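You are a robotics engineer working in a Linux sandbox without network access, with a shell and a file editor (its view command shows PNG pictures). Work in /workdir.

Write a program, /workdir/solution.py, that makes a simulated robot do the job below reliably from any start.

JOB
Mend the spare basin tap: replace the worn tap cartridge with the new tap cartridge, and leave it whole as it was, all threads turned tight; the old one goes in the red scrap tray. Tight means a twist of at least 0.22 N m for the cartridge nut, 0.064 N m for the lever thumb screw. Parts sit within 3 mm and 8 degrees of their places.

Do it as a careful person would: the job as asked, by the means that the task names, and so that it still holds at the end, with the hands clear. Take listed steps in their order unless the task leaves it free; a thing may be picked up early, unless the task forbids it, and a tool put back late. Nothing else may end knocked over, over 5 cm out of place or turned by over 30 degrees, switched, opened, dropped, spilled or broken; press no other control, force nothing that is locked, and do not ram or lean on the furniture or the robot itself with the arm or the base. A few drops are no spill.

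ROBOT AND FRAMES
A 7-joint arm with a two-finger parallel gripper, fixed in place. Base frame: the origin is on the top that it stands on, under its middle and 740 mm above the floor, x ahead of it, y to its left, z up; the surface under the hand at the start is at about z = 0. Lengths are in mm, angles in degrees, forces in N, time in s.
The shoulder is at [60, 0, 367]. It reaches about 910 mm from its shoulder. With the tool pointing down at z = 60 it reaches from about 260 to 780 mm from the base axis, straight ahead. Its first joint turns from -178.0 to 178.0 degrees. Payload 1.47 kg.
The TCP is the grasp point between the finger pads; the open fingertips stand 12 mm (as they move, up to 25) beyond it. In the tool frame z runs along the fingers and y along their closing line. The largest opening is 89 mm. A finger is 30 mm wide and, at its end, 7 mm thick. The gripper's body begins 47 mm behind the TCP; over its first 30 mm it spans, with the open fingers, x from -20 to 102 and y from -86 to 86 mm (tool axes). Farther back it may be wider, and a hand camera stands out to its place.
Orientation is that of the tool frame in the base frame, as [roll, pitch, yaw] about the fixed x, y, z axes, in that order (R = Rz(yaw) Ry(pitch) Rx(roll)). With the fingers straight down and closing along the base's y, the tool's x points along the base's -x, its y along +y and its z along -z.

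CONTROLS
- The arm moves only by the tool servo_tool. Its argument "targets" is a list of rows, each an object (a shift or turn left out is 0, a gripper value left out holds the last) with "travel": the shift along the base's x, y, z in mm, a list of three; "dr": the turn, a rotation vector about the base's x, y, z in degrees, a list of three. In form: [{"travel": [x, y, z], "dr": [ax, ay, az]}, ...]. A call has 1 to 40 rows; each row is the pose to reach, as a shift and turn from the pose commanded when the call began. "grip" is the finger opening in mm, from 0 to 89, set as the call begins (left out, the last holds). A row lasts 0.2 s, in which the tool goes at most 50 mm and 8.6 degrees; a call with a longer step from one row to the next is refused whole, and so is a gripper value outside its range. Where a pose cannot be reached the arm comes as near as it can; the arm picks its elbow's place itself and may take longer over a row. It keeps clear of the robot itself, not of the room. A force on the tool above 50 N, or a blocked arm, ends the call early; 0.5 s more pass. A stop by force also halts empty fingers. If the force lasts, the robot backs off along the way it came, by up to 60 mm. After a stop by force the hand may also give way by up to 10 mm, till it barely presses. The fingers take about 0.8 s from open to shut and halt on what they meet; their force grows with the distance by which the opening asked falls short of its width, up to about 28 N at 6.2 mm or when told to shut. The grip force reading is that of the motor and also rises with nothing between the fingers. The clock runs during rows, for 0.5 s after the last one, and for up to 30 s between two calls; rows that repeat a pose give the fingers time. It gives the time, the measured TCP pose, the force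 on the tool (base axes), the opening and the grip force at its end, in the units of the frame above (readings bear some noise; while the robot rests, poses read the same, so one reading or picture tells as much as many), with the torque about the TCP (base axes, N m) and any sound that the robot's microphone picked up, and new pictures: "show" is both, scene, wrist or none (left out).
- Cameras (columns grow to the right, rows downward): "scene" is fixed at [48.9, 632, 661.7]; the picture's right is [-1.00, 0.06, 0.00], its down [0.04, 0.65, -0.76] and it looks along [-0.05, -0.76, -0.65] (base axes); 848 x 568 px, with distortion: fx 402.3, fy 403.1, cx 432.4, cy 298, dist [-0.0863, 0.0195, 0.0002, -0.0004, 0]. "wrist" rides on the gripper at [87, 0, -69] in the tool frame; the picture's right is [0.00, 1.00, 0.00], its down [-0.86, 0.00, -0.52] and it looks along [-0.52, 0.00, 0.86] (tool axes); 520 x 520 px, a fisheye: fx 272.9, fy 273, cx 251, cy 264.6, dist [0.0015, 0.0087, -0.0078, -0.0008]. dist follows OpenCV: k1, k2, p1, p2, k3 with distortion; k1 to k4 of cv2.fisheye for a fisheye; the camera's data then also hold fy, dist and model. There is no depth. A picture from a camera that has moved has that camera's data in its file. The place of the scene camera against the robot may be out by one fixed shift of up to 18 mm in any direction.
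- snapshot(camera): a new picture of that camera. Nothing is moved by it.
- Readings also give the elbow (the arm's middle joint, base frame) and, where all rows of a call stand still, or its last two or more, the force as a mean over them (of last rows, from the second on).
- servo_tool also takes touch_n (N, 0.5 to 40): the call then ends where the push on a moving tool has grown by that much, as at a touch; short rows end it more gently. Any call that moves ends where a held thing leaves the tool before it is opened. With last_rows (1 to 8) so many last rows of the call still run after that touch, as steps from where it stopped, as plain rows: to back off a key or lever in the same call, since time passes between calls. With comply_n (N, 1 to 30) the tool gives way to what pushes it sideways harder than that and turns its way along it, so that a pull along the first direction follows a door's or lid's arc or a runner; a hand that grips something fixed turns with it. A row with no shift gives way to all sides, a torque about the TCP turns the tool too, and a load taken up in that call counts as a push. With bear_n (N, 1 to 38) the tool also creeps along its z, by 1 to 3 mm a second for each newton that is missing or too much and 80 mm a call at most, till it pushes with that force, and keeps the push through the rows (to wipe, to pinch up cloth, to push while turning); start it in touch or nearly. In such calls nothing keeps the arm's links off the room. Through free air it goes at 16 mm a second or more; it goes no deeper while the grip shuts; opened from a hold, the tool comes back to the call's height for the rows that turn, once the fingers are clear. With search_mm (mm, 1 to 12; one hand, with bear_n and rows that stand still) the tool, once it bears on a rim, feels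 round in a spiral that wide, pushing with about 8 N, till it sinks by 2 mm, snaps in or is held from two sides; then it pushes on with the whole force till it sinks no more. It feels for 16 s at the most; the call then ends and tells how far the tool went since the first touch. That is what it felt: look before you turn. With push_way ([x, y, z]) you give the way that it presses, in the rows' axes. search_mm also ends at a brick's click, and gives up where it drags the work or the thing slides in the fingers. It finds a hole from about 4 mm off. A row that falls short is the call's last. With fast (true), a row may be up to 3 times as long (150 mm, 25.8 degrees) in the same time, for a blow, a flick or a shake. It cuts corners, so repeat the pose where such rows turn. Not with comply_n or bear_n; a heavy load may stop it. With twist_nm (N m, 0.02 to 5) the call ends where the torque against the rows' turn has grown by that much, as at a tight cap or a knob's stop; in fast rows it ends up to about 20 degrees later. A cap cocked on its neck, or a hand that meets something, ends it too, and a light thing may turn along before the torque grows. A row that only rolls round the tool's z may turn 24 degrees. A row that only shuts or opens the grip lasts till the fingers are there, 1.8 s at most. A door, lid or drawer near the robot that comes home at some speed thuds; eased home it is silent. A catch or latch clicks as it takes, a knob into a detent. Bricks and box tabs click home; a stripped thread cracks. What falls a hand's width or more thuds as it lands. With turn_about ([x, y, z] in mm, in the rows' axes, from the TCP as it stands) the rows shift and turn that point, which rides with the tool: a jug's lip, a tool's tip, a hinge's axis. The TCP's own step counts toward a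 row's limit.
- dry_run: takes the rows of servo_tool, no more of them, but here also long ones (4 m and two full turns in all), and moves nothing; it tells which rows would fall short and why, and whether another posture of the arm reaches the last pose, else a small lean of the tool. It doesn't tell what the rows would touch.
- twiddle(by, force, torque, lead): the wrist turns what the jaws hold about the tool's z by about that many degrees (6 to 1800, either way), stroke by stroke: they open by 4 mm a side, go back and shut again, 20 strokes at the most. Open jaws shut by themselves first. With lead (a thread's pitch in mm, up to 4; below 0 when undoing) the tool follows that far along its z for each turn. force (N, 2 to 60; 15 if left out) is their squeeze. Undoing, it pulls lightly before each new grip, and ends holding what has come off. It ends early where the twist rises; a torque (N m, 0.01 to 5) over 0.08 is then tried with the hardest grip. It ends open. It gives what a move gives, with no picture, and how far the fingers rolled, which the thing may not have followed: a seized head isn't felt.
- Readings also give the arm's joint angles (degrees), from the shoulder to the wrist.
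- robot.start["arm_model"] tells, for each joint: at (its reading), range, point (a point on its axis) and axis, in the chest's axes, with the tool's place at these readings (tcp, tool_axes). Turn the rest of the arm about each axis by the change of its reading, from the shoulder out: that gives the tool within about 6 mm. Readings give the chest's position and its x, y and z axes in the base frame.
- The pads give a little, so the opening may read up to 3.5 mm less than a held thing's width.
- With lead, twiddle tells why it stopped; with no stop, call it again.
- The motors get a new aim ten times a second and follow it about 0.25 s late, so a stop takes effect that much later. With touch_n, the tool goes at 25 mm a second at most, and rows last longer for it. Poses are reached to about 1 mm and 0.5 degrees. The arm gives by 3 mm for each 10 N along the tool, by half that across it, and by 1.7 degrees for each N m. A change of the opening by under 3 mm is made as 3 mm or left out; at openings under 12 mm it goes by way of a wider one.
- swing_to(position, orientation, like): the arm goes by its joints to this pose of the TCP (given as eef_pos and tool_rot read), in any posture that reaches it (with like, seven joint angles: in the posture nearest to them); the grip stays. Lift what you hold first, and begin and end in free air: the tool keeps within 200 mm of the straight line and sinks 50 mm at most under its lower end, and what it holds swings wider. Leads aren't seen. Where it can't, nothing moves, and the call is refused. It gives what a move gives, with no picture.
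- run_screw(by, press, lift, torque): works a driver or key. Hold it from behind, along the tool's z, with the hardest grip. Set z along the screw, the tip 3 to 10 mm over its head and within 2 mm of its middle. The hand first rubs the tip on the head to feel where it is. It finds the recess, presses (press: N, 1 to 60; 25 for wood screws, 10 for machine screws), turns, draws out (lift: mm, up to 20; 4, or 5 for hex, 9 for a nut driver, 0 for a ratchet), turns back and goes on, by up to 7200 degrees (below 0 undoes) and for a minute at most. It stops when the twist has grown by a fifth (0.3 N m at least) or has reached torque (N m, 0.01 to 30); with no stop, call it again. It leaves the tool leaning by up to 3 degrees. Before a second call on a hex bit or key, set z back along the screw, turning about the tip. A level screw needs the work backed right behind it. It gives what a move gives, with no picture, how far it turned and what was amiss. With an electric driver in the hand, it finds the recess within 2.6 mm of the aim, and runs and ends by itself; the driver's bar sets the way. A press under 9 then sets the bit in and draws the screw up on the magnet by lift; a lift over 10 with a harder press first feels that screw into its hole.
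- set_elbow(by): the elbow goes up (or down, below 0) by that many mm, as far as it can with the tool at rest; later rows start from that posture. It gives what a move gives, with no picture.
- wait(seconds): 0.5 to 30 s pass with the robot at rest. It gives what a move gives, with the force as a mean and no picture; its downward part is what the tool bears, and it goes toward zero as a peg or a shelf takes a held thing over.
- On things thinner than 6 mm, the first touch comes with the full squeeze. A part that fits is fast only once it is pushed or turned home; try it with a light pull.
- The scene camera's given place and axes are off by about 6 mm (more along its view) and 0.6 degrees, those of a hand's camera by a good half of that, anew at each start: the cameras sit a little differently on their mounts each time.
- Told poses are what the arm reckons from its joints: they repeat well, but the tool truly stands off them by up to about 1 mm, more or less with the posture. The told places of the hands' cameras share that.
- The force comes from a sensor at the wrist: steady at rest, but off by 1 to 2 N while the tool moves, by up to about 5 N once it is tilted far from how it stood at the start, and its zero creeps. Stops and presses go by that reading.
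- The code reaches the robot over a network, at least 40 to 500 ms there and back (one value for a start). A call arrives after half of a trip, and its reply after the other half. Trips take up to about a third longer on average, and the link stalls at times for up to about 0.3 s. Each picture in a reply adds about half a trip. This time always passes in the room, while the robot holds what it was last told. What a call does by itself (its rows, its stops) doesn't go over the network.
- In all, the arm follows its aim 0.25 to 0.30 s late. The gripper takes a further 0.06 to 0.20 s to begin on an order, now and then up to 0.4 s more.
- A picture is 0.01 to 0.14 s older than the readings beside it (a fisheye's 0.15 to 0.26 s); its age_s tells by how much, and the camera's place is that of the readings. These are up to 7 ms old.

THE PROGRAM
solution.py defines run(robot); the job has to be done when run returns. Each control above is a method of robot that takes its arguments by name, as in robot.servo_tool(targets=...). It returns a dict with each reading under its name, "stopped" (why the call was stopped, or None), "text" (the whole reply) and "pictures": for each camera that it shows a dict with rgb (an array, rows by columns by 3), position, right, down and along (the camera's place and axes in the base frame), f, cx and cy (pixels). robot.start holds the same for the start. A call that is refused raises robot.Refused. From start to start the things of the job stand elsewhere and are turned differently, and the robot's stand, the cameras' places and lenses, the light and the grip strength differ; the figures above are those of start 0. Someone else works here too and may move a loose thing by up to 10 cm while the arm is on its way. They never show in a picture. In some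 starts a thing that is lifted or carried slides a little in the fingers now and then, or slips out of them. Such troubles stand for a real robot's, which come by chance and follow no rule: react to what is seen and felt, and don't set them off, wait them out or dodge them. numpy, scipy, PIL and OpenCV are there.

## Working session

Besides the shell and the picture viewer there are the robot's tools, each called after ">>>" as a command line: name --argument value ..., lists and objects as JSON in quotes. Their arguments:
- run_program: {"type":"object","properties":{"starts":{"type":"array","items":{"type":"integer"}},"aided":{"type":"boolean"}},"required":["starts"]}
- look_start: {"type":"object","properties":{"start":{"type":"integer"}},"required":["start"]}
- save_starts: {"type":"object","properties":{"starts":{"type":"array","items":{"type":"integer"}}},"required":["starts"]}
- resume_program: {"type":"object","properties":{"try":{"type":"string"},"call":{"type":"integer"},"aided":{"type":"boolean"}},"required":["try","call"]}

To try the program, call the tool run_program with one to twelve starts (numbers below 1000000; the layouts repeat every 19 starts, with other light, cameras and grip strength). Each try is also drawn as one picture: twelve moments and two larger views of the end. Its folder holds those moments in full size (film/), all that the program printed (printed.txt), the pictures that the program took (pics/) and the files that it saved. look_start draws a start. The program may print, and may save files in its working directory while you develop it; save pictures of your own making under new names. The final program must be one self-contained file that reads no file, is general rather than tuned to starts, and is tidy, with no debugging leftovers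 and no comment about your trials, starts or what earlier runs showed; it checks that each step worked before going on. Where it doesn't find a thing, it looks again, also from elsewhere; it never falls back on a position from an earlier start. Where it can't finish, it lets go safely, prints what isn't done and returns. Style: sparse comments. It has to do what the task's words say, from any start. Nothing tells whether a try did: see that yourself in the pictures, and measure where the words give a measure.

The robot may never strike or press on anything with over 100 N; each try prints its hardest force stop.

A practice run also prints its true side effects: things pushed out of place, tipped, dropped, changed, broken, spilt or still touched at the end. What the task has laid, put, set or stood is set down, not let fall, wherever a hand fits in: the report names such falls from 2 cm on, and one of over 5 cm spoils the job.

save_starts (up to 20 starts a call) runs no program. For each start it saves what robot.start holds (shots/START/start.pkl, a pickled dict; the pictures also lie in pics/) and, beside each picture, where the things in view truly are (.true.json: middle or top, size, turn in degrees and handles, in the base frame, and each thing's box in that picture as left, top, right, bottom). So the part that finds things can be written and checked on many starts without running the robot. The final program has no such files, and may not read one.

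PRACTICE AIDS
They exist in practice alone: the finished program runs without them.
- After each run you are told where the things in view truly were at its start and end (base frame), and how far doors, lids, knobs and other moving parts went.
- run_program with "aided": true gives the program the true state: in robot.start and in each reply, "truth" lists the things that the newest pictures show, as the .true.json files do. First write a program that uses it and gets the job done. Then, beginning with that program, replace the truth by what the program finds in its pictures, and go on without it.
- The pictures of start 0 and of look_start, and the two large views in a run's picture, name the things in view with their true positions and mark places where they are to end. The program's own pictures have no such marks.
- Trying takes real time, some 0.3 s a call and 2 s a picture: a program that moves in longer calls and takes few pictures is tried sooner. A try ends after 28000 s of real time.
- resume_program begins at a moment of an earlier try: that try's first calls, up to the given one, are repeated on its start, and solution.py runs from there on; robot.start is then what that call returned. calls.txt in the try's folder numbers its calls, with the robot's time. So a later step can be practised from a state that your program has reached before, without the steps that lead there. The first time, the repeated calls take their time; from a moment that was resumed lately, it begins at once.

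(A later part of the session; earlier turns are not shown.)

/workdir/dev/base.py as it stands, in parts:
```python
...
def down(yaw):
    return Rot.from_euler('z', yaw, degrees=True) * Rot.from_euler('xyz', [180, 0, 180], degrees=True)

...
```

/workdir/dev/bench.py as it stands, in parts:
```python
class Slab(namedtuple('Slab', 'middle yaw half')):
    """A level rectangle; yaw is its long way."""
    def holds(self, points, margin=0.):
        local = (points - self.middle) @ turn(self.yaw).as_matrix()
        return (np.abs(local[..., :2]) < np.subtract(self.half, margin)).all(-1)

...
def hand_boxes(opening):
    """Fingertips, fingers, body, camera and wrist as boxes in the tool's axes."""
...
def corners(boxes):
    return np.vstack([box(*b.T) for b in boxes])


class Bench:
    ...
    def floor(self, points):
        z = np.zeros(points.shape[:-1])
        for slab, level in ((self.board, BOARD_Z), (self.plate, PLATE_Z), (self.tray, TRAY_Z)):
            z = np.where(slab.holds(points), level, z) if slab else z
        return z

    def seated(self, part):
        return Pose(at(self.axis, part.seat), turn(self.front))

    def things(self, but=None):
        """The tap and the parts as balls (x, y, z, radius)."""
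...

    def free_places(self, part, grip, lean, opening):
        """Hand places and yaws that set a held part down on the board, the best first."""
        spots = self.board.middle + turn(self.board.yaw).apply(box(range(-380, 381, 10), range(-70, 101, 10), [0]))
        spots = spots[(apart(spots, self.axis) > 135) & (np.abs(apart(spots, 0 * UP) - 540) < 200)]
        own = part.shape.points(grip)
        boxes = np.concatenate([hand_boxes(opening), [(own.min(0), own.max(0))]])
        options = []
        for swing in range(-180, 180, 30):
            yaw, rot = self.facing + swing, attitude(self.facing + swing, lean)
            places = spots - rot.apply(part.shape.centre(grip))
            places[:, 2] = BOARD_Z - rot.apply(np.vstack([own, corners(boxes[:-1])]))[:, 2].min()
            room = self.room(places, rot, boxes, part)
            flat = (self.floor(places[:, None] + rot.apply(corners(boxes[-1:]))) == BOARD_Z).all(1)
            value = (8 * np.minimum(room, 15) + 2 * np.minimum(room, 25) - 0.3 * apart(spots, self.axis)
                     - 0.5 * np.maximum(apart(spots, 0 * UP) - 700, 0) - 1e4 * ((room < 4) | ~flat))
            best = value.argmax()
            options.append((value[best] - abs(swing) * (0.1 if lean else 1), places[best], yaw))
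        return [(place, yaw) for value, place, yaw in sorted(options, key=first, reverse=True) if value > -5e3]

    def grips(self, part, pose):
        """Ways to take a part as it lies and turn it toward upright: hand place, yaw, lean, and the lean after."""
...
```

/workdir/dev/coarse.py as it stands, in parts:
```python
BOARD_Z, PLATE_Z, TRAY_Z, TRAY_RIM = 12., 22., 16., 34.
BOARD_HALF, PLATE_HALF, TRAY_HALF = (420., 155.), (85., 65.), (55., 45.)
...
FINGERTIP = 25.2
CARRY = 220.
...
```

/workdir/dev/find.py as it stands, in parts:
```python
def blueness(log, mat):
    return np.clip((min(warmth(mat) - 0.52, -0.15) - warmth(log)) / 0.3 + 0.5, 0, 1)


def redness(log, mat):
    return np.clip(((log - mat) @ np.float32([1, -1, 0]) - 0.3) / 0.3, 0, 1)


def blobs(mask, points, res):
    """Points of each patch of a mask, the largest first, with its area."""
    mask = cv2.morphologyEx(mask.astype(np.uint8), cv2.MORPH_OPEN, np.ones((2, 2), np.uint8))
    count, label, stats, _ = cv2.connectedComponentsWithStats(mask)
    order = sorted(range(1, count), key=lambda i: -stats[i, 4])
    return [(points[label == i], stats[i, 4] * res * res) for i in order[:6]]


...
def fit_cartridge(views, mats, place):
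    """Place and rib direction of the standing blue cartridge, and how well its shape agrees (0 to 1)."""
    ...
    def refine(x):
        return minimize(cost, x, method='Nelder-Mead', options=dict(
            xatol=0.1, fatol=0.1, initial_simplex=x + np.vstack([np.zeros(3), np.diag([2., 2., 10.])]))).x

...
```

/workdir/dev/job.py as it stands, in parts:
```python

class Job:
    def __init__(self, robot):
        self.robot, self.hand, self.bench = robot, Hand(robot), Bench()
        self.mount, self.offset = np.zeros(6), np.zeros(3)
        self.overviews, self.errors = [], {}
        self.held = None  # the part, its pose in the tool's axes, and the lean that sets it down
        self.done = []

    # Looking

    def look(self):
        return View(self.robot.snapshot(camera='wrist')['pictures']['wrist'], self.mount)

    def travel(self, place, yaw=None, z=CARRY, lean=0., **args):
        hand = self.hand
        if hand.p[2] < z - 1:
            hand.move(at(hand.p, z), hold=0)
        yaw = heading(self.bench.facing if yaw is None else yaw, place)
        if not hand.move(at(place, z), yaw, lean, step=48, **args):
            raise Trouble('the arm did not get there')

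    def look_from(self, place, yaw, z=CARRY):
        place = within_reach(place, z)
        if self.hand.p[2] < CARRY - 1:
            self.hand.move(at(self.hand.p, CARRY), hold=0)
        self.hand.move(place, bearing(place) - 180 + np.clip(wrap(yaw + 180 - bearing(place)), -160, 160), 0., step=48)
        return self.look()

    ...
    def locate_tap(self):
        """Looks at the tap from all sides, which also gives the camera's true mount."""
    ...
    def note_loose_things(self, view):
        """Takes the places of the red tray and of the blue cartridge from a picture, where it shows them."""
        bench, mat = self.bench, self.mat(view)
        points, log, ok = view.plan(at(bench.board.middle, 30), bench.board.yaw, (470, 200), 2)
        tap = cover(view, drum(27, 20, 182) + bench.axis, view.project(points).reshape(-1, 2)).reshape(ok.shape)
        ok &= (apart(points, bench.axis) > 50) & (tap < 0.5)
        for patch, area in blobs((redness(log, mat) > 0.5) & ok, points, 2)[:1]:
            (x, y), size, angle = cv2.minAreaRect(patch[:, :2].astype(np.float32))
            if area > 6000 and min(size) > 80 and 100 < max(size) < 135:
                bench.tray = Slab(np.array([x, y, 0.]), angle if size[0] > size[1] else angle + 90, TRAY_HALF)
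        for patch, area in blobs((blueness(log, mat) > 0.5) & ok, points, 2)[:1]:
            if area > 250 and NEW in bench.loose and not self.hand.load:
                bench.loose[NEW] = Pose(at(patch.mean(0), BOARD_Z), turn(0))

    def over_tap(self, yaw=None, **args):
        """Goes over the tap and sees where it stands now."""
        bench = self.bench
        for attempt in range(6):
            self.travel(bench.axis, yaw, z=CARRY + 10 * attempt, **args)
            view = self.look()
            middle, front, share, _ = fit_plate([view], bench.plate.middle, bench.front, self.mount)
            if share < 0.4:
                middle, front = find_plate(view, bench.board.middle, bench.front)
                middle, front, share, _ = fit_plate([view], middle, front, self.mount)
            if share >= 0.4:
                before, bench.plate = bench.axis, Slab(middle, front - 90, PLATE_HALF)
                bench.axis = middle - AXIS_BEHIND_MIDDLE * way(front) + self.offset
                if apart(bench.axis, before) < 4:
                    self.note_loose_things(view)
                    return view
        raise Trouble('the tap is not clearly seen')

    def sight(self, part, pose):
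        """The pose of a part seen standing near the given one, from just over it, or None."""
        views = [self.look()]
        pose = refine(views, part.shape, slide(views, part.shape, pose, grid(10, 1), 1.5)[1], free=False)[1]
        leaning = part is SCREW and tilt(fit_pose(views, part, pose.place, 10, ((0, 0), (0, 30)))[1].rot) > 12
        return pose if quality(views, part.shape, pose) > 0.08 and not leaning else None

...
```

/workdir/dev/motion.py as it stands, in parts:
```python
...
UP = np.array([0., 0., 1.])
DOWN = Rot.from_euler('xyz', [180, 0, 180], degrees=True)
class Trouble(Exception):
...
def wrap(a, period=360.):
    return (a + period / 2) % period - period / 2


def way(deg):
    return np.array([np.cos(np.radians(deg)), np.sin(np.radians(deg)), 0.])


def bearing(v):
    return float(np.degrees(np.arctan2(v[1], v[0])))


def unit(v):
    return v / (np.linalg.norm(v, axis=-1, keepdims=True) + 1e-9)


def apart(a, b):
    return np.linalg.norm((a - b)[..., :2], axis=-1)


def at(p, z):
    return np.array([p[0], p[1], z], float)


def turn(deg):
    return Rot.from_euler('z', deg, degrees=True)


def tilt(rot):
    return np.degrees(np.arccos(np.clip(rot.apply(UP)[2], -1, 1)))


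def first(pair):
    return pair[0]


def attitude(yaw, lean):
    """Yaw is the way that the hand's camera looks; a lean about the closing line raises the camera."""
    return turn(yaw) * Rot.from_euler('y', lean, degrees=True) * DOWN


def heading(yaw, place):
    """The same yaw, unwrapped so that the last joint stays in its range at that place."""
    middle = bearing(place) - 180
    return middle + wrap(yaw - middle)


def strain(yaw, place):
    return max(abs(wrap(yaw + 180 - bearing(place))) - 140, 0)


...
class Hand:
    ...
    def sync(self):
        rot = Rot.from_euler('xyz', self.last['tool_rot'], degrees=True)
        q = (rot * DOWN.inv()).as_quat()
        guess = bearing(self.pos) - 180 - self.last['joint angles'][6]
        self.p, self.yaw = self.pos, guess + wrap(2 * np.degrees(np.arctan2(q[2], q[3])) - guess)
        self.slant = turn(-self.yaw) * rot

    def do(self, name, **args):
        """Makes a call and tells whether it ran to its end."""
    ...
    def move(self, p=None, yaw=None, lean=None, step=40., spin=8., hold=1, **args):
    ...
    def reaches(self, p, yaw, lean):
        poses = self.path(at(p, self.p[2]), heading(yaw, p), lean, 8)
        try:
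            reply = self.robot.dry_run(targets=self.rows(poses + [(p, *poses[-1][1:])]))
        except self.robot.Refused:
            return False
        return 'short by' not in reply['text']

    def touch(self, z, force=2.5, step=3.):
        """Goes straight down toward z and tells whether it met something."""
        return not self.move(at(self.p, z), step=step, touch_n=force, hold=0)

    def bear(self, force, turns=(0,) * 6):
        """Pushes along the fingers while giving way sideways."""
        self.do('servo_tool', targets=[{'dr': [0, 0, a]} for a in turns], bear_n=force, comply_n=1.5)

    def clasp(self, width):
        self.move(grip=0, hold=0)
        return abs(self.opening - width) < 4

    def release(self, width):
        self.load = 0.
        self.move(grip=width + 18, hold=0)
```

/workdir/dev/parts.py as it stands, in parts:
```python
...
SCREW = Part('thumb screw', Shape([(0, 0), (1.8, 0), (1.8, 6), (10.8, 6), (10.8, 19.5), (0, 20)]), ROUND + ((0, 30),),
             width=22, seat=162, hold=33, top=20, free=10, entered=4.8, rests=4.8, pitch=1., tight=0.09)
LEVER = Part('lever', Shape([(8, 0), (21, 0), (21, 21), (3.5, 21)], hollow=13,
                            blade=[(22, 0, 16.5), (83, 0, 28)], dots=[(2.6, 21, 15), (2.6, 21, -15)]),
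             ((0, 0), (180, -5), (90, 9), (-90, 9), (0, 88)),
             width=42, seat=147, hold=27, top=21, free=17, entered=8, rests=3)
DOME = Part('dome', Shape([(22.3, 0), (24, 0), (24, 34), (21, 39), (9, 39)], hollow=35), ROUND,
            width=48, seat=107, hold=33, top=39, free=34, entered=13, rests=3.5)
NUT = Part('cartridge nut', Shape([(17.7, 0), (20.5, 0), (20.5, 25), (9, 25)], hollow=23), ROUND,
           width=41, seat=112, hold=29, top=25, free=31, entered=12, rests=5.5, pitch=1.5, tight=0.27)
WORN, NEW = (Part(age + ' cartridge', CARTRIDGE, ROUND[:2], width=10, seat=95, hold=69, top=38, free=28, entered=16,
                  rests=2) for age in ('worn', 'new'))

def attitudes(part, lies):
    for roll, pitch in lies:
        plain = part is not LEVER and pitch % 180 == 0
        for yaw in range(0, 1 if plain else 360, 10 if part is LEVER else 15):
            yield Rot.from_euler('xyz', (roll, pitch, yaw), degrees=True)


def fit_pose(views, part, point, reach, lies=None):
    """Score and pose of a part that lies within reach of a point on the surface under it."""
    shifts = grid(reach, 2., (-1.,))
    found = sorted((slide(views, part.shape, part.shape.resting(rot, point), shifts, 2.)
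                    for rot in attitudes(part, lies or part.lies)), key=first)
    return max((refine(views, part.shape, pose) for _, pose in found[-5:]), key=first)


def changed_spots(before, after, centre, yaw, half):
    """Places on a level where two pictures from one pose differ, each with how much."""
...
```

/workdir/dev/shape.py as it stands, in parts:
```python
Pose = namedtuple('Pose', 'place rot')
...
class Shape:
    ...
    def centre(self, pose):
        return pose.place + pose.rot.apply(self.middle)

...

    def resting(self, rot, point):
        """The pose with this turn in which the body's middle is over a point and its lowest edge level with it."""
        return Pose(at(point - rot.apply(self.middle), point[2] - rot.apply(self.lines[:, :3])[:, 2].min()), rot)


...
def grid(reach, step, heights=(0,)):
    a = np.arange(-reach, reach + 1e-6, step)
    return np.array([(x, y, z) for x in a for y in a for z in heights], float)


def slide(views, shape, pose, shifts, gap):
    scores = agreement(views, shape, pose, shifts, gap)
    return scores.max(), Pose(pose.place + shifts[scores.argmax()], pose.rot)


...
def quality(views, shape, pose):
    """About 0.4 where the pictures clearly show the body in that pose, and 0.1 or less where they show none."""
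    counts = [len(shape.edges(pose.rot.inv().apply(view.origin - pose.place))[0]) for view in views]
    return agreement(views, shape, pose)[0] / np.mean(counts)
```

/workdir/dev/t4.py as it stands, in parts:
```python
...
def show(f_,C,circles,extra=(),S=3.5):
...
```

```bash
cd /workdir/dev; python3 - <<'E'
import re
s=open('shape.py').read()
s=s.replace('''    def resting(self, rot, point):
        """The pose with this turn in which the body's middle is over a point and its lowest edge level with it."""
        return Pose(at(point - rot.apply(self.middle), point[2] - rot.apply(self.lines[:, :3])[:, 2].min()), rot)
''','''    def resting(self, rot, point, edge=np.min):
        """The pose with this turn in which the body's middle is over a point and its lowest edge level with it."""
        return Pose(at(point - rot.apply(self.middle), point[2] - edge(rot.apply(self.lines[:, :3])[:, 2])), rot)
''')
open('shape.py','w').write(s)
s=open('parts.py').read()
s=s.replace('''def attitudes(part, lies):
    for roll, pitch in lies:''','''def attitudes(part):
    for roll, pitch in part.lies:''')
s=s.replace('''def fit_pose(views, part, point, reach, lies=None):
    """Score and pose of a part that lies within reach of a point on the surface under it."""
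    shifts = grid(reach, 2., (-1.,))
    found = sorted((slide(views, part.shape, part.shape.resting(rot, point), shifts, 2.)
                    for rot in attitudes(part, lies or part.lies)), key=first)''','''def fit_pose(views, part, point, reach, edge=np.min):
    """Score and pose of a part within reach of a point that is level with its lowest (or highest) edge."""
    shifts = grid(reach, 2., (-1.,))
    found = sorted((slide(views, part.shape, part.shape.resting(rot, point, edge), shifts, 2.)
                    for rot in attitudes(part)), key=first)''')
s=s.replace("top=21, free=17","top=20.9, free=17").replace("top=39, free=34","top=39.3, free=34")
open('parts.py','w').write(s)

s=open('bench.py').read()
s=s.replace('''            options.append((value[best] - abs(swing) * (0.1 if lean else 1), places[best], yaw))
''','''            askew = wrap(bearing((rot * grip.rot).apply((1, 0, 0))) - self.front) if part is LEVER else swing
            awkward = abs(askew) * (0.1 if lean else 1) + 4 * strain(yaw, places[best])
            options.append((value[best] - awkward, places[best], yaw))
''')
s=s.replace('''    def free_places(self''','''    def comfort(self, part, place, yaw):
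        """Above zero where the hand can take a standing part in the usual grip."""
        room = self.room(place + part.hold * UP[None], attitude(yaw, 0), hand_boxes(part.width + 18), part)[0]
        return min(room, 8) + 1 - 0.3 * strain(yaw, place)

    def in_tray(self, part, pose):
        points = part.shape.points(pose)
        return self.tray.holds(points).all() and points[:, 2].min() < TRAY_Z + 8

    def free_places(self''')
open('bench.py','w').write(s)

s=open('job.py').read()
head=s[:s.index("    def sight(self, part, pose):")]
head=head.replace('''

class Job:
''','''

Held = namedtuple('Held', 'part grip lean usual')  # grip: its pose in the tool's axes; lean: to set it down with
PECKS = [(0, 0), (1.5, 0), (-1.5, 0), (0.8, 1.4), (-0.8, -1.4), (0.8, -1.4), (-0.8, 1.4), (3, 0), (-3, 0),
         (2.3, 1.4), (-2.3, -1.4), (2.3, -1.4), (-2.3, 1.4), (4.5, 0), (-4.5, 0)]
WIGGLE = (1.5, 3, 1.5, 0, -1.5, -3, -1.5, 0, 2.5, 5, 2.5, 0, -2.5, -5, -2.5, 0, 0)


class Job:
''').replace('''        self.held = None  # the part, its pose in the tool's axes, and the lean that sets it down
        self.done = []
''','''        self.held = None
''')
head=head.replace('''        """Takes the places of the red tray and of the blue cartridge from a picture, where it shows them."""
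        bench, mat = self.bench, self.mat(view)
''','''        """Takes the places of the blue cartridge and the red tray from a picture; tells whether it shows the tray."""
        bench, mat = self.bench, self.mat(view)
''')
a=head.index("        for patch, area in blobs((redness"); b=head.index("    def over_tap")
head=head[:a]+'''        for patch, area in blobs((blueness(log, mat) > 0.5) & ok, points, 2)[:1]:
            if area > 250 and NEW in bench.loose and not (self.hand.load and self.held.part is NEW):
                bench.loose[NEW] = Pose(at(patch.mean(0), bench.floor(patch.mean(0))), turn(0))
        for patch, area in blobs((redness(log, mat) > 0.5) & ok, points, 2)[:1]:
            (x, y), size, angle = cv2.minAreaRect(patch[:, :2].astype(np.float32))
            if area > 6000 and min(size) > 80 and 100 < max(size) < 135:
                bench.tray = Slab(np.array([x, y, 0.]), angle if size[0] > size[1] else angle + 90, TRAY_HALF)
                return True
        return False

'''+head[b:]
tail='''    def over_tray(self):
        """Goes over the tray and waits till it is seen at rest."""
        bench = self.bench
        for attempt in range(10):
            before = bench.tray
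            view = before and self.look_from(before.middle, bench.facing + 90 * (attempt // 2), self.carry_height())
            if not (view and self.note_loose_things(view)):
                side = (1, -1, 0)[attempt % 3] * 200 * way(bench.board.yaw)
                self.note_loose_things(self.look_from(bench.board.middle + side, bench.facing, 340))
            elif apart(bench.tray.middle, before.middle) < 4:
                return
        raise Trouble('the red tray is not in sight')

    def sight(self, part, pose, slack):
        """The pose of a part seen standing near the given one, from where the hand is, or None."""
        views = [self.look()]
        seen = refine(views, part.shape, slide(views, part.shape, pose, grid(10, 1), 1.5)[1], free=False)[1]
        return seen if quality(views, part.shape, seen) > 0.08 and apart(seen.place, pose.place) < slack else None

    def inspect(self, part, point, edge=np.min):
        """Looks from three sides at a part that lies about a point: how well it is seen, and its pose."""
        shape, z = part.shape, max(CARRY, point[2] + 70)
        views = [self.look_from(point, bearing(point) - 180 + side, z) for side in (-120, 0, 120)]
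        pose = fit_pose(views, part, point, 26, edge)[1]
        others = [other.shape.centre(where) for other, where in self.bench.loose.items() if where and other is not part]
        seen = quality(views, shape, pose) * all(apart(shape.centre(pose), p) > 15 for p in others)
        points = shape.points(pose)
        gap = (points[:, 2] - self.bench.floor(points)).min()
        pose = Pose(pose.place - UP * gap * (gap < 6), pose.rot)
        for rest in (pitch for _, pitch in part.lies if part is not LEVER and abs(pitch - tilt(pose.rot)) < 7):
            rot = Rot.from_euler('yz', (rest, bearing(pose.rot.apply(UP))), degrees=True)
            pose = shape.resting(rot, at(shape.centre(pose), shape.points(pose)[:, 2].min()))
        return seen, pose

    def likely_places(self, part):
        """Where a part was last, and then where the board looks other than it did at first."""
        bench, views, spots = self.bench, [], []
        if bench.loose[part]:
            yield part.shape.centre(bench.loose[part])
        for station, before in self.overviews[:4]:
            views.append(self.look_from(*station))
            self.note_loose_things(views[-1])
            balls = bench.things(part)
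            level = at(bench.board.middle, BOARD_Z) + part.shape.middle
            for change, spot in changed_spots(before, views[-1], level, bench.board.yaw, (480, 220)):
                ray = unit(spot - views[-1].origin)
                if (np.linalg.norm(np.cross(ray, balls[:, :3] - spot), axis=1) > balls[:, 3] + 4).all():
                    spots.append((change, at(spot, bench.floor(spot))))
        if part is NEW and bench.loose[NEW]:
            yield bench.loose[NEW].place
        distinct = []
        for _, spot in sorted(spots, key=first, reverse=True):
            if len(distinct) < 6 and all(apart(spot, other) > 20 for other in distinct):
                distinct.append(spot)
        found = sorted((fit_pose(views, part, spot, 20) for spot in distinct), key=first, reverse=True)
        yield from (part.shape.centre(pose) for _, pose in found[:3])
        if bench.tray:
            yield bench.tray.middle

    def search(self, part):
        best = (0.1, None)
        for point in self.likely_places(part):
            best = max(best, self.inspect(part, at(point, self.bench.floor(point))), key=first)
            if best[0] > 0.22:
                break
        if not best[1]:
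            self.bench.loose[part] = None
            raise Trouble('the %s is not in sight' % part.name)
        return best[1]

    # Feeling

    def feel_top(self, part, start=12.):
        """Lowers the fingertips onto a part on the tap and tells how far it lies over its seat."""
        hand, z = self.hand, part.seat + part.top + FINGERTIP
        hand.move(at(self.bench.axis, max(z + start, hand.p[2])), hold=0)
        hand.move(at(self.bench.axis, z + start), grip=15 if part.width < 30 else 20, hold=3)
        return hand.pos[2] - z if hand.touch(z - 3, 2.5, 2) else -np.inf

    def centre_on_tap(self):
        """Finds the tap's height and axis by feel, at the thumb screw."""
        hand, bench = self.hand, self.bench
        self.over_tap(grip=15)
        over = self.feel_top(SCREW)
        if abs(over) > 3:
            raise Trouble('the thumb screw is not where it was seen')
        hand.rise += over
        hand.sync()
        hand.move(hand.p + 10 * UP, grip=40, hold=3)
        axis = bench.axis.copy()
        for yaw in (bench.facing - 90, bench.facing):
            for _ in range(3):
                hand.move(at(axis, SCREW.seat + SCREW.hold), heading(yaw, axis), step=8, spin=20, fast=True)
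                if not hand.clasp(SCREW.width):
                    hand.release(SCREW.width)
                    raise Trouble('the thumb screw is not between the fingers')
                shift = (hand.pos - axis) @ way(yaw + 90)
                axis += shift * way(yaw + 90)
                hand.release(SCREW.width)
                if abs(shift) < 0.8:
                    break
        self.offset, bench.axis = self.offset + axis - bench.axis, axis

    # Taking and putting down

    def carry_height(self):
        return CARRY + 60 if self.hand.load and not self.held.usual else CARRY

    def take_up(self, part, pose=None, lean=None):
        """Notes that the fingers hold a part; a lean is given for a grip that is not the usual one."""
        hand = self.hand
        pose = pose or Pose(hand.p - part.hold * UP, turn(hand.yaw + 180))
        back = attitude(hand.yaw, hand.lean).inv()
        self.held = Held(part, Pose(back.apply(pose.place - hand.p), back * pose.rot), lean or 0., lean is None)
        self.bench.loose[part], hand.load = None, hand.opening

    def lower_and_clasp(self, z, width):
        hand = self.hand
        hand.move(at(hand.p, min(z + 45, hand.p[2])), hold=0)
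        if hand.touch(z, 4, 5):
            hand.move(hand.p + UP)
        if hand.p[2] > z + 5 or not hand.clasp(width):
            hand.release(width)
            raise Trouble('it is not between the fingers')

    def lift(self):
        hand = self.hand
        if not hand.move(hand.p + 20 * UP, step=3, touch_n=14, hold=0):
            hand.release(hand.load)
            raise Trouble('it is stuck')
        hand.move(at(hand.p, max(hand.p[2], CARRY)), step=8 if hand.p[2] > 130 else 25, hold=0)

    def put_down(self, floor):
        """Lowers the held part till it touches, lets go and backs away from it."""
        hand, part, grip = self.hand, self.held.part, self.held.grip
        rot, width = attitude(hand.yaw, hand.lean), hand.load
        z = floor - rot.apply(np.vstack([part.shape.points(grip), corners(hand_boxes(width))]))[:, 2].min()
        hand.move(at(hand.p, z + 60), hold=0)
        if hand.touch(z + 16, 3, 5):
            self.bench.blocked.append((*at(hand.p, floor + 10), 35))
            raise Trouble('something is in the way')
        if not hand.touch(z - 10, 2, 2.5):
            raise Trouble('there is nothing to set it on')
        pose = part.shape.resting(rot * grip.rot, at(hand.pos + rot.apply(part.shape.centre(grip)), floor))
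        hand.release(width)
        self.bench.loose[part] = pose
        hand.move(hand.p + 55 * UP, step=20)
        return pose

    def park(self):
        hand, (part, grip, lean, usual), z = self.hand, self.held, self.carry_height()
        if hand.p[2] < z - 1:
            hand.move(at(hand.p, z), step=15, hold=0)
        options = self.bench.free_places(part, grip, lean, hand.load + 18)
        place, yaw = next((option for option in options if usual or hand.reaches(*option, lean)), (None, None))
        if place is None:
            raise Trouble('there is no free place for it on the board')
        self.travel(place, yaw, z, lean)
        pose = self.put_down(BOARD_Z)
        seen = usual and part.width > 10 and self.sight(part, pose, 4.5)
        if seen:
            self.bench.loose[part] = seen
            self.errors.setdefault(part, turn(-hand.yaw).apply(seen.place - pose.place))

    def true_place(self, seen, yaw):
        """Takes off the error that showed on parts that the hand had just put down."""
        return seen - turn(yaw).apply(np.median(list(self.errors.values()) or [np.zeros(3)], 0))

    def take(self, part, slack):
        """Takes a standing part in the usual grip, if it is seen within `slack` of its last place."""
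        hand, bench, pose = self.hand, self.bench, self.bench.loose[part]
        own = bearing(pose.rot.apply((-1, 0, 0)))
        yaw = max(own + np.arange(0, 1 if part is LEVER else 360, 15),
                  key=lambda yaw: bench.comfort(part, pose.place, yaw) - 0.03 * abs(wrap(yaw - own)))
        if bench.comfort(part, pose.place, yaw) < 0:
            return False
        self.travel(pose.place, yaw, grip=part.width + 18, hold=0)
        for _ in range(4):
            hand.move(pose.place + (part.hold + 55) * UP)
            before, pose = pose, self.sight(part, pose, slack)
            if not pose:
                return False
            if apart(pose.place, before.place) < 2:
                break
        bench.loose[part] = pose
        askew = wrap(bearing(pose.rot.apply((-1, 0, 0))) - own)
        hand.move(at(self.true_place(pose.place, yaw), hand.p[2]), hand.yaw + askew, hold=0)
        self.lower_and_clasp(pose.place[2] + part.hold, part.width)
        self.take_up(part)
        self.lift()
        return True

    def take_cartridge(self):
        """Takes the new cartridge by the flats of its stem, centring it from two sides."""
        hand, bench = self.hand, self.bench

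        def comfort(*yaws):
            return min(bench.comfort(NEW, place, yaw) for yaw in yaws) - 0.01 * abs(wrap(yaws[-1] - bench.facing))

        def view_from(yaw, z):
            hand.move(place + z * UP, heading(yaw, place))
            return self.look()

        self.note_loose_things(self.look_from(bench.loose[NEW].place, bench.facing))
        place = bench.loose[NEW].place
        yaw = max(range(0, 360, 15), key=lambda yaw: comfort(yaw, yaw + 90))
        self.travel(place, yaw, grip=NEW.width + 18, hold=0)
        views = [view_from(yaw, 128), view_from(yaw + 90, 128)]
        place, rib, match = fit_cartridge(views, [self.mat(view) for view in views], place)
        yaw, last = max(((rib + a + b, rib + a) for a in (0, 90, 180, 270) for b in (90, -90)), key=lambda yaws:
                        comfort(*yaws) - 0.02 * abs(wrap(yaws[1] - rib - 180)))
        if match < 0.75 or comfort(yaw, last) < -2:
            return False
        view = view_from(yaw, 118)
        before, place = place, fit_cartridge([view], [self.mat(view)], place)[0]
        if apart(place, before) > 4:
            return False
        hand.move(at(self.true_place(place, yaw), hand.p[2]), hold=0)
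        self.lower_and_clasp(place[2] + NEW.hold, NEW.width)
        hand.release(NEW.width)
        hand.move(yaw=heading(last, place))
        self.lower_and_clasp(hand.p[2], NEW.width)
        self.take_up(NEW, Pose(hand.p - NEW.hold * UP, turn(rib)))
        self.lift()
        return True

    def pick(self, part, pose):
        """Takes a part as it lies, so that the hand can turn it toward upright."""
        hand, width, z = self.hand, 2 * max(part.shape.walls)[0], CARRY + 40
        hand.move(at(hand.p, max(hand.p[2], z)), grip=width + 18, hold=0)
        options = self.bench.grips(part, pose)[:20]
        place, yaw, lean, after = next((o for o in options if hand.reaches(*o[:3])), (None,) * 4)
        if place is None:
            raise Trouble('the hand cannot get at it')
        self.travel(place, yaw, z, lean)
        self.lower_and_clasp(place[2], width)
        self.take_up(part, pose, after)
        self.lift()

    def topple(self, pose):
        """Tips the lever, which lies on its side, over onto its foot."""
        hand, axis = self.hand, way(bearing(pose.rot.apply(UP)))
        start = LEVER.shape.centre(pose) + 36 * axis + (FINGERTIP + 11) * UP
        yaw = max(bearing(axis) + np.array([0, 180]), key=lambda yaw: self.bench.comfort(LEVER, start, yaw))
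        self.travel(start, yaw, grip=15)
        hand.move(start + 45 * UP, hold=0)
        if not hand.touch(start[2], 3, 5):
            hand.move(start - 34 * axis, step=3, touch_n=6)

    def recover(self, part, relocate=False):
        """Finds a part that is astray; ends with it standing on the board, or in the hand if it is the worn one."""
        hand, bench = self.hand, self.bench
        for _ in range(6):
            pose = None
            if not bench.loose[part]:
                self.over_tap()
                over = self.feel_top(part, 45)
                hand.move(hand.p + 10 * UP, hold=0)
                if over > -3:
                    seen, pose = self.inspect(part, at(bench.axis, part.seat + part.top + over), np.max)
                    pose = pose if seen > 0.1 else None
                if -3 < over < part.rests + 1 and (not pose or tilt(pose.rot) < 12 or part.width == 10):
                    self.take_off(part, over, bearing(pose.rot.apply((-1, 0, 0))) if pose and part is LEVER else None)
            if not hand.load:
                pose = pose or self.search(part)
                aloft = pose.place[2] > TRAY_RIM + 40
                bench.loose[part] = None if aloft else pose
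                if bench.in_tray(part, pose) if part is WORN else tilt(pose.rot) < 10 and not (aloft or relocate):
                    return
                if part is LEVER and abs(pose.rot.apply((0, 1, 0))[2]) > 0.8 and not aloft:
                    self.topple(pose)
                    continue
                self.pick(part, pose)
            if part is WORN:
                return
            usual, relocate = self.held.usual, False
            self.park()
            if usual:
                return
        raise Trouble('it could not be stood upright')

    # The tap

    def unscrew(self, part, z):
        hand, axis = self.hand, self.bench.axis
        middle, highest = bearing(axis) - 180, part.seat + part.hold + 4 * part.pitch
        for _ in range(9):
            hand.move(at(axis, z), middle - 140, spin=24, fast=True, hold=0)
            if not hand.clasp(part.width):
                break
            z += part.pitch * 280 / 360
            hand.move(at(axis, z), middle + 140, spin=24, fast=True, hold=0)
            if hand.move(at(axis, z + 7), step=2, touch_n=3, hold=0) and abs(hand.opening - part.width) < 4:
                return
            hand.move(at(axis, z), grip=part.width + 14, hold=0)
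            z = min(z, highest)
        hand.release(part.width)
        raise Trouble('it does not come off its thread')

    def take_off(self, part, over=0., yaw=None):
        hand, z = self.hand, part.seat + part.hold + over
        self.over_tap(yaw, grip=part.width + 18)
        self.bench.loose[part] = None
        self.lower_and_clasp(z, part.width)
        if part.pitch:
            hand.release(part.width)
            self.unscrew(part, z)
        self.take_up(part)
        self.lift()

    def scrap(self):
        hand, bench, (part, grip, lean, _) = self.hand, self.bench, self.held
        self.over_tray()
        yaw, z = hand.yaw, self.carry_height()
        self.travel(bench.tray.middle - attitude(yaw, lean).apply(part.shape.centre(grip)), yaw, z, lean)
        pose = self.put_down(TRAY_Z)
        self.over_tray()
        if not bench.in_tray(part, pose):
            raise Trouble('it is not in the tray')

    def lower_on(self, part):
        """Lowers the held part over the tap, a little to the side each time, till it goes in."""
        hand, bench = self.hand, self.bench
        askew = bearing((DOWN * self.held.grip.rot).apply((1, 0, 0)))
        self.over_tap(bench.front - askew)
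        yaw, z = heading(bench.front - askew, bench.axis), part.seat + part.hold
        clear = z + part.free + 10
        for dx, dy in PECKS:
            hand.move(at(bench.axis + dx * way(yaw) + dy * way(yaw + 90), clear), yaw)
            hand.touch(z - 4, 3, 3)
            if part.rests < hand.pos[2] - z < part.entered:
                hand.bear(5, WIGGLE)
            if hand.pos[2] - z < part.rests:
                return hand.release(part.width)
            clear = max(z + part.free, hand.pos[2] + 4)
            hand.move(at(hand.p, clear), step=8, hold=0)
        raise Trouble('it does not go on')

    def press_home(self, part):
        hand = self.hand
        over = self.feel_top(part)
        for _ in range(3):
            if not -2 < over < part.rests + 2:
                break
            hand.bear(26)
            hand.move(hand.p + 10 * UP, hold=0) or hand.move(hand.p + 5 * UP, hold=0)
            over = self.feel_top(part, 6)
            if over < 0.6:
                break
        if abs(over) > 1:
            raise Trouble('it does not go home')

    def holds_twist(self, part):
        """Leans on a thread in small steps and tells whether it bears the twist."""
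        hand = self.hand
        rest, firm = hand.twist, False
        if hand.clasp(part.width):
            for _ in range(10):
                hand.move(yaw=hand.yaw - 15 / part.width - 0.2)
                firm = hand.twist - rest >= part.tight
                if firm:
                    break
        hand.release(part.width)
        return firm

    def screw_home(self, part):
        hand, axis, z = self.hand, self.bench.axis, part.seat + part.hold
        hand.move(at(axis, z + 2.5 * part.pitch))
        for _ in range(6):
            stopped = not hand.do('twiddle', by=720, force=20, lead=part.pitch, torque=1.1 * part.tight)
            hand.move(at(axis, max(hand.p[2], z)))
            if stopped and self.holds_twist(part):
                if abs(self.feel_top(part)) > 1.5:
                    raise Trouble('it went tight before it was home')
                return
        raise Trouble('it does not turn tight')

    # The steps

    def find_tap(self, again):
        self.locate_tap()
        self.centre_on_tap()

    def remove(self, part, again):
        if part in self.bench.loose:
            self.recover(part)
        else:
            self.take_off(part)
        if self.hand.load:
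            self.scrap() if part is WORN else self.park()

    def fit(self, part, again):
        bench = self.bench
        for attempt in range(again, again + 5):
            if attempt or not bench.loose[part] or tilt(bench.loose[part].rot) > 10:
                self.recover(part, attempt % 3 == 2)
            if self.take_cartridge() if part is NEW else self.take(part, 10 if attempt else 3.5):
                break
        else:
            raise Trouble('it could not be picked up')
        self.lower_on(part)
        self.screw_home(part) if part.pitch else self.press_home(part)
        if part is LEVER:
            self.over_tap(grip=60)
            seen = self.sight(part, bench.seated(part), 5)
            if seen and abs(wrap(bearing(seen.rot.apply((1, 0, 0))) - bench.front)) > 7:
                raise Trouble('it does not point along the spout')
        del bench.loose[part]

    def withdraw(self):
        """Sets down whatever the hand holds and takes the hand clear."""
        hand = self.hand
        for attempt in range(6):
            try:
                if hand.load and attempt < 4:
                    self.park()
                elif hand.load:
                    self.put_down(self.bench.floor(hand.p))
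                if hand.move(at(hand.p, max(hand.p[2], CARRY + 30)), step=15):
                    return
            except (Trouble, self.robot.Refused):
                continue

    def attend(self, step, *args):
        """Tries a step till it works; gives None, or what went wrong last."""
        for again in range(6):
            try:
                return step(*args, again)
            except (Trouble, self.robot.Refused) as trouble:
                reason = str(trouble)
                self.withdraw()
        return reason


def run(robot):
    job = Job(robot)
    steps = [('find the tap', job.find_tap)]
    steps += [('take off the ' + part.name, job.remove, part) for part in (SCREW, LEVER, DOME, NUT)]
    steps += [('put the worn cartridge in the tray', job.remove, WORN)]
    steps += [('fit the ' + part.name, job.fit, part) for part in (NEW, NUT, DOME, LEVER, SCREW)]
    for count, (task, *step) in enumerate(steps):
        reason = job.attend(*step)
        if reason:
            print('Not done: %s (%s)' % (task, reason), *(later[0] for later in steps[count + 1:]), sep='; ')
            return
    job.withdraw()
    print('The tap is mended.')
'''
open('job.py','w').write(head+tail)
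E
cat > build.sh <<'E'
#!/bin/bash
cd /workdir
cat dev/motion.py dev/cam.py dev/coarse.py dev/plate.py dev/shape.py dev/find.py dev/parts.py dev/bench.py dev/job.py "$@" > solution.py
python3 -m pyflakes solution.py 2>/dev/null || python3 -c "import ast;ast.parse(open('solution.py').read())"
E
cat > dbg.py <<'E'


import pickle, sys, traceback, builtins, time
np.set_printoptions(precision=2, suppress=True)
_n = [0]
def log(*a):
    with open('log.txt', 'a') as f: builtins.print(*a, file=f)
def print(*a, **k):
    log(*a); builtins.print(*a, **k)
def _short(r):
    return [l for l in r['text'].split('\n') if not l.startswith(('chest','elbow','joint','t:','eef','tool_rot','wrist_f','moment','opening','grasp_f','stopped','mean force','stops so far'))]
def _who():
    f = sys._getframe(2); names = []
    while f and len(names) < 3:
        if f.f_code.co_name not in ('move', 'do', 'call', 'run', 'attend', '_run', 'wrapped', '<module>', '<genexpr>', '<listcomp>', 'send') and f.f_code.co_filename == _who.__code__.co_filename: names.append(f.f_code.co_name)
        f = f.f_back
    return '<'.join(names)
def _truth(r):
    T = {t['name']: t for t in r.get('truth', [])}
    return T, '; '.join(f"{k.replace('tap ','').replace('cartridge','c').replace('lever thumb ','')} {[round(c,1) for c in t['centre']]} y{t['yaw']:.0f} t{t['tilt']}".replace('.0','').replace(', ',',') for k, t in T.items() if 'centre' in t and not any(w in k for w in ('board', 'leaflet', 'shirt')))
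class Proxy:
    job = None
    def __init__(self, robot):
        self.robot, self.start, self.Refused = robot, robot.start, robot.Refused
    def send(self, name, **args):
        extra = {k: v for k, v in args.items() if k != 'targets'}
        try:
            r = getattr(self.robot, name)(**args)
        except self.Refused as e:
            log('REFUSED', _who(), name, extra, str(e)[:300]); raise
        _n[0] += 1
        if name == 'snapshot':
            T, text = _truth(r); log(f'#{_n[0]} look {_who()}', text); j = Proxy.job
            pickle.dump(dict(pic=r['pictures']['wrist'], p=j.hand.pos, rot=j.hand.last['tool_rot'], truth=T, opening=j.hand.opening, mount=j.mount, who=_who()), open(f'v{_n[0]:03d}.pkl', 'wb'))
        elif name == 'dry_run':
            log(f'#{_n[0]} dry_run {_who()}', r['text'][:400].replace('\n', ' | '))
        else:
            log(f"#{_n[0]} {_who()} {name if name != 'servo_tool' else ''}{extra or ''} t{r['t']} p{r['eef_pos']} r{r['tool_rot']} F{r['wrist_force']} M{r['moment']} op{r['opening']}/{r['grasp_force']} j7 {r['joint angles'][6]} {(r['stopped'] or '').replace('the force on the tool changed by as much as was asked','touch').split('; the commanded')[0][:130]} {_short(r) or ''}")
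        return r
    def call(self, name, **args):
        return self.send(name, **args)
    def __getattr__(self, name):
        return lambda **args: self.call(name, **args)
def _pose(p):
    return p and f'{p.place} tilt {tilt(p.rot):.0f} axis {bearing(p.rot.apply(UP)):.0f} x {bearing(p.rot.apply((1,0,0))):.1f}'
def _trace(name, show=lambda r: r):
    fn = globals()[name]
    def wrapped(*a, **k):
        r = fn(*a, **k); log('   =', name, show(r)); return r
    globals()[name] = wrapped
def _trace_m(name, show, cls=None):
    cls = cls or Job
    fn = getattr(cls, name)
    def wrapped(self, *a, **k):
        t = time.process_time()
        try:
            r = fn(self, *a, **k)
        except Trouble as e:
            if name in ('fit', 'remove', 'find_tap'): print('TROUBLE', name, [getattr(x, 'name', x) for x in a], e, 'call', _n[0])
            raise
        log('   ==', name, [x.name for x in a if isinstance(x, Part)], show(self, r), 'cpu %.1f' % (time.process_time() - t)); return r
    setattr(cls, name, wrapped)
_trace('find_board'); _trace('find_plate'); _trace('fit_plate', lambda r: r[:3]); _trace('fit_cartridge'); _trace('quality')
_trace_m('locate_tap', lambda s, r: (s.bench.axis, s.bench.front, s.mount[:3], np.degrees(s.mount[3:]), s.bench.tray, _pose(s.bench.loose[NEW])))
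_trace_m('centre_on_tap', lambda s, r: (s.bench.axis, s.offset, s.hand.rise))
_trace_m('sight', lambda s, r: (_pose(r), list(s.errors.values())))
_trace_m('inspect', lambda s, r: (r[0], _pose(r[1])))
_trace_m('put_down', lambda s, r: _pose(r))
_trace_m('over_tap', lambda s, r: (s.bench.axis, s.bench.front))
_trace_m('over_tray', lambda s, r: s.bench.tray)
_trace_m('grips', lambda s, r: r[:3], Bench)
_trace_m('free_places', lambda s, r: r[:2], Bench)
for _name in ('feel_top', 'holds_twist', 'fit', 'remove', 'find_tap', 'take', 'take_cartridge', 'recover', 'lower_on', 'topple'): _trace_m(_name, lambda s, r: r)
_init = Job.__init__
def _new_init(self, robot):
    _init(self, robot); Proxy.job = self
Job.__init__ = _new_init
_run = run
def run(robot):
    try:
        _run(Proxy(robot))
    except Exception:
        print(traceback.format_exc())
E
./build.sh dev/dbg.py; cd /workdir; python3 -c "import solution"; wc solution.py; grep -n "dry_run" -r runs/*/calls.txt | head -3
```

```text
 1313  7745 63455 solution.py
```

```bash
cd /workdir/dev; python3 - <<'E'
s=open('job.py').read()
s=s.replace('''            hand.move(hand.p + 10 * UP, hold=0) or hand.move(hand.p + 5 * UP, hold=0)
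''','')
s=s.replace('''                    self.put_down(self.bench.floor(hand.p))
''','''                    self.put_down(self.bench.floor(hand.p))
                elif hand.last['grasp_force'] > 10:
                    hand.release(hand.opening)
''')
open('job.py','w').write(s)
E
./build.sh dev/dbg.py
```

```text
(no output)
```

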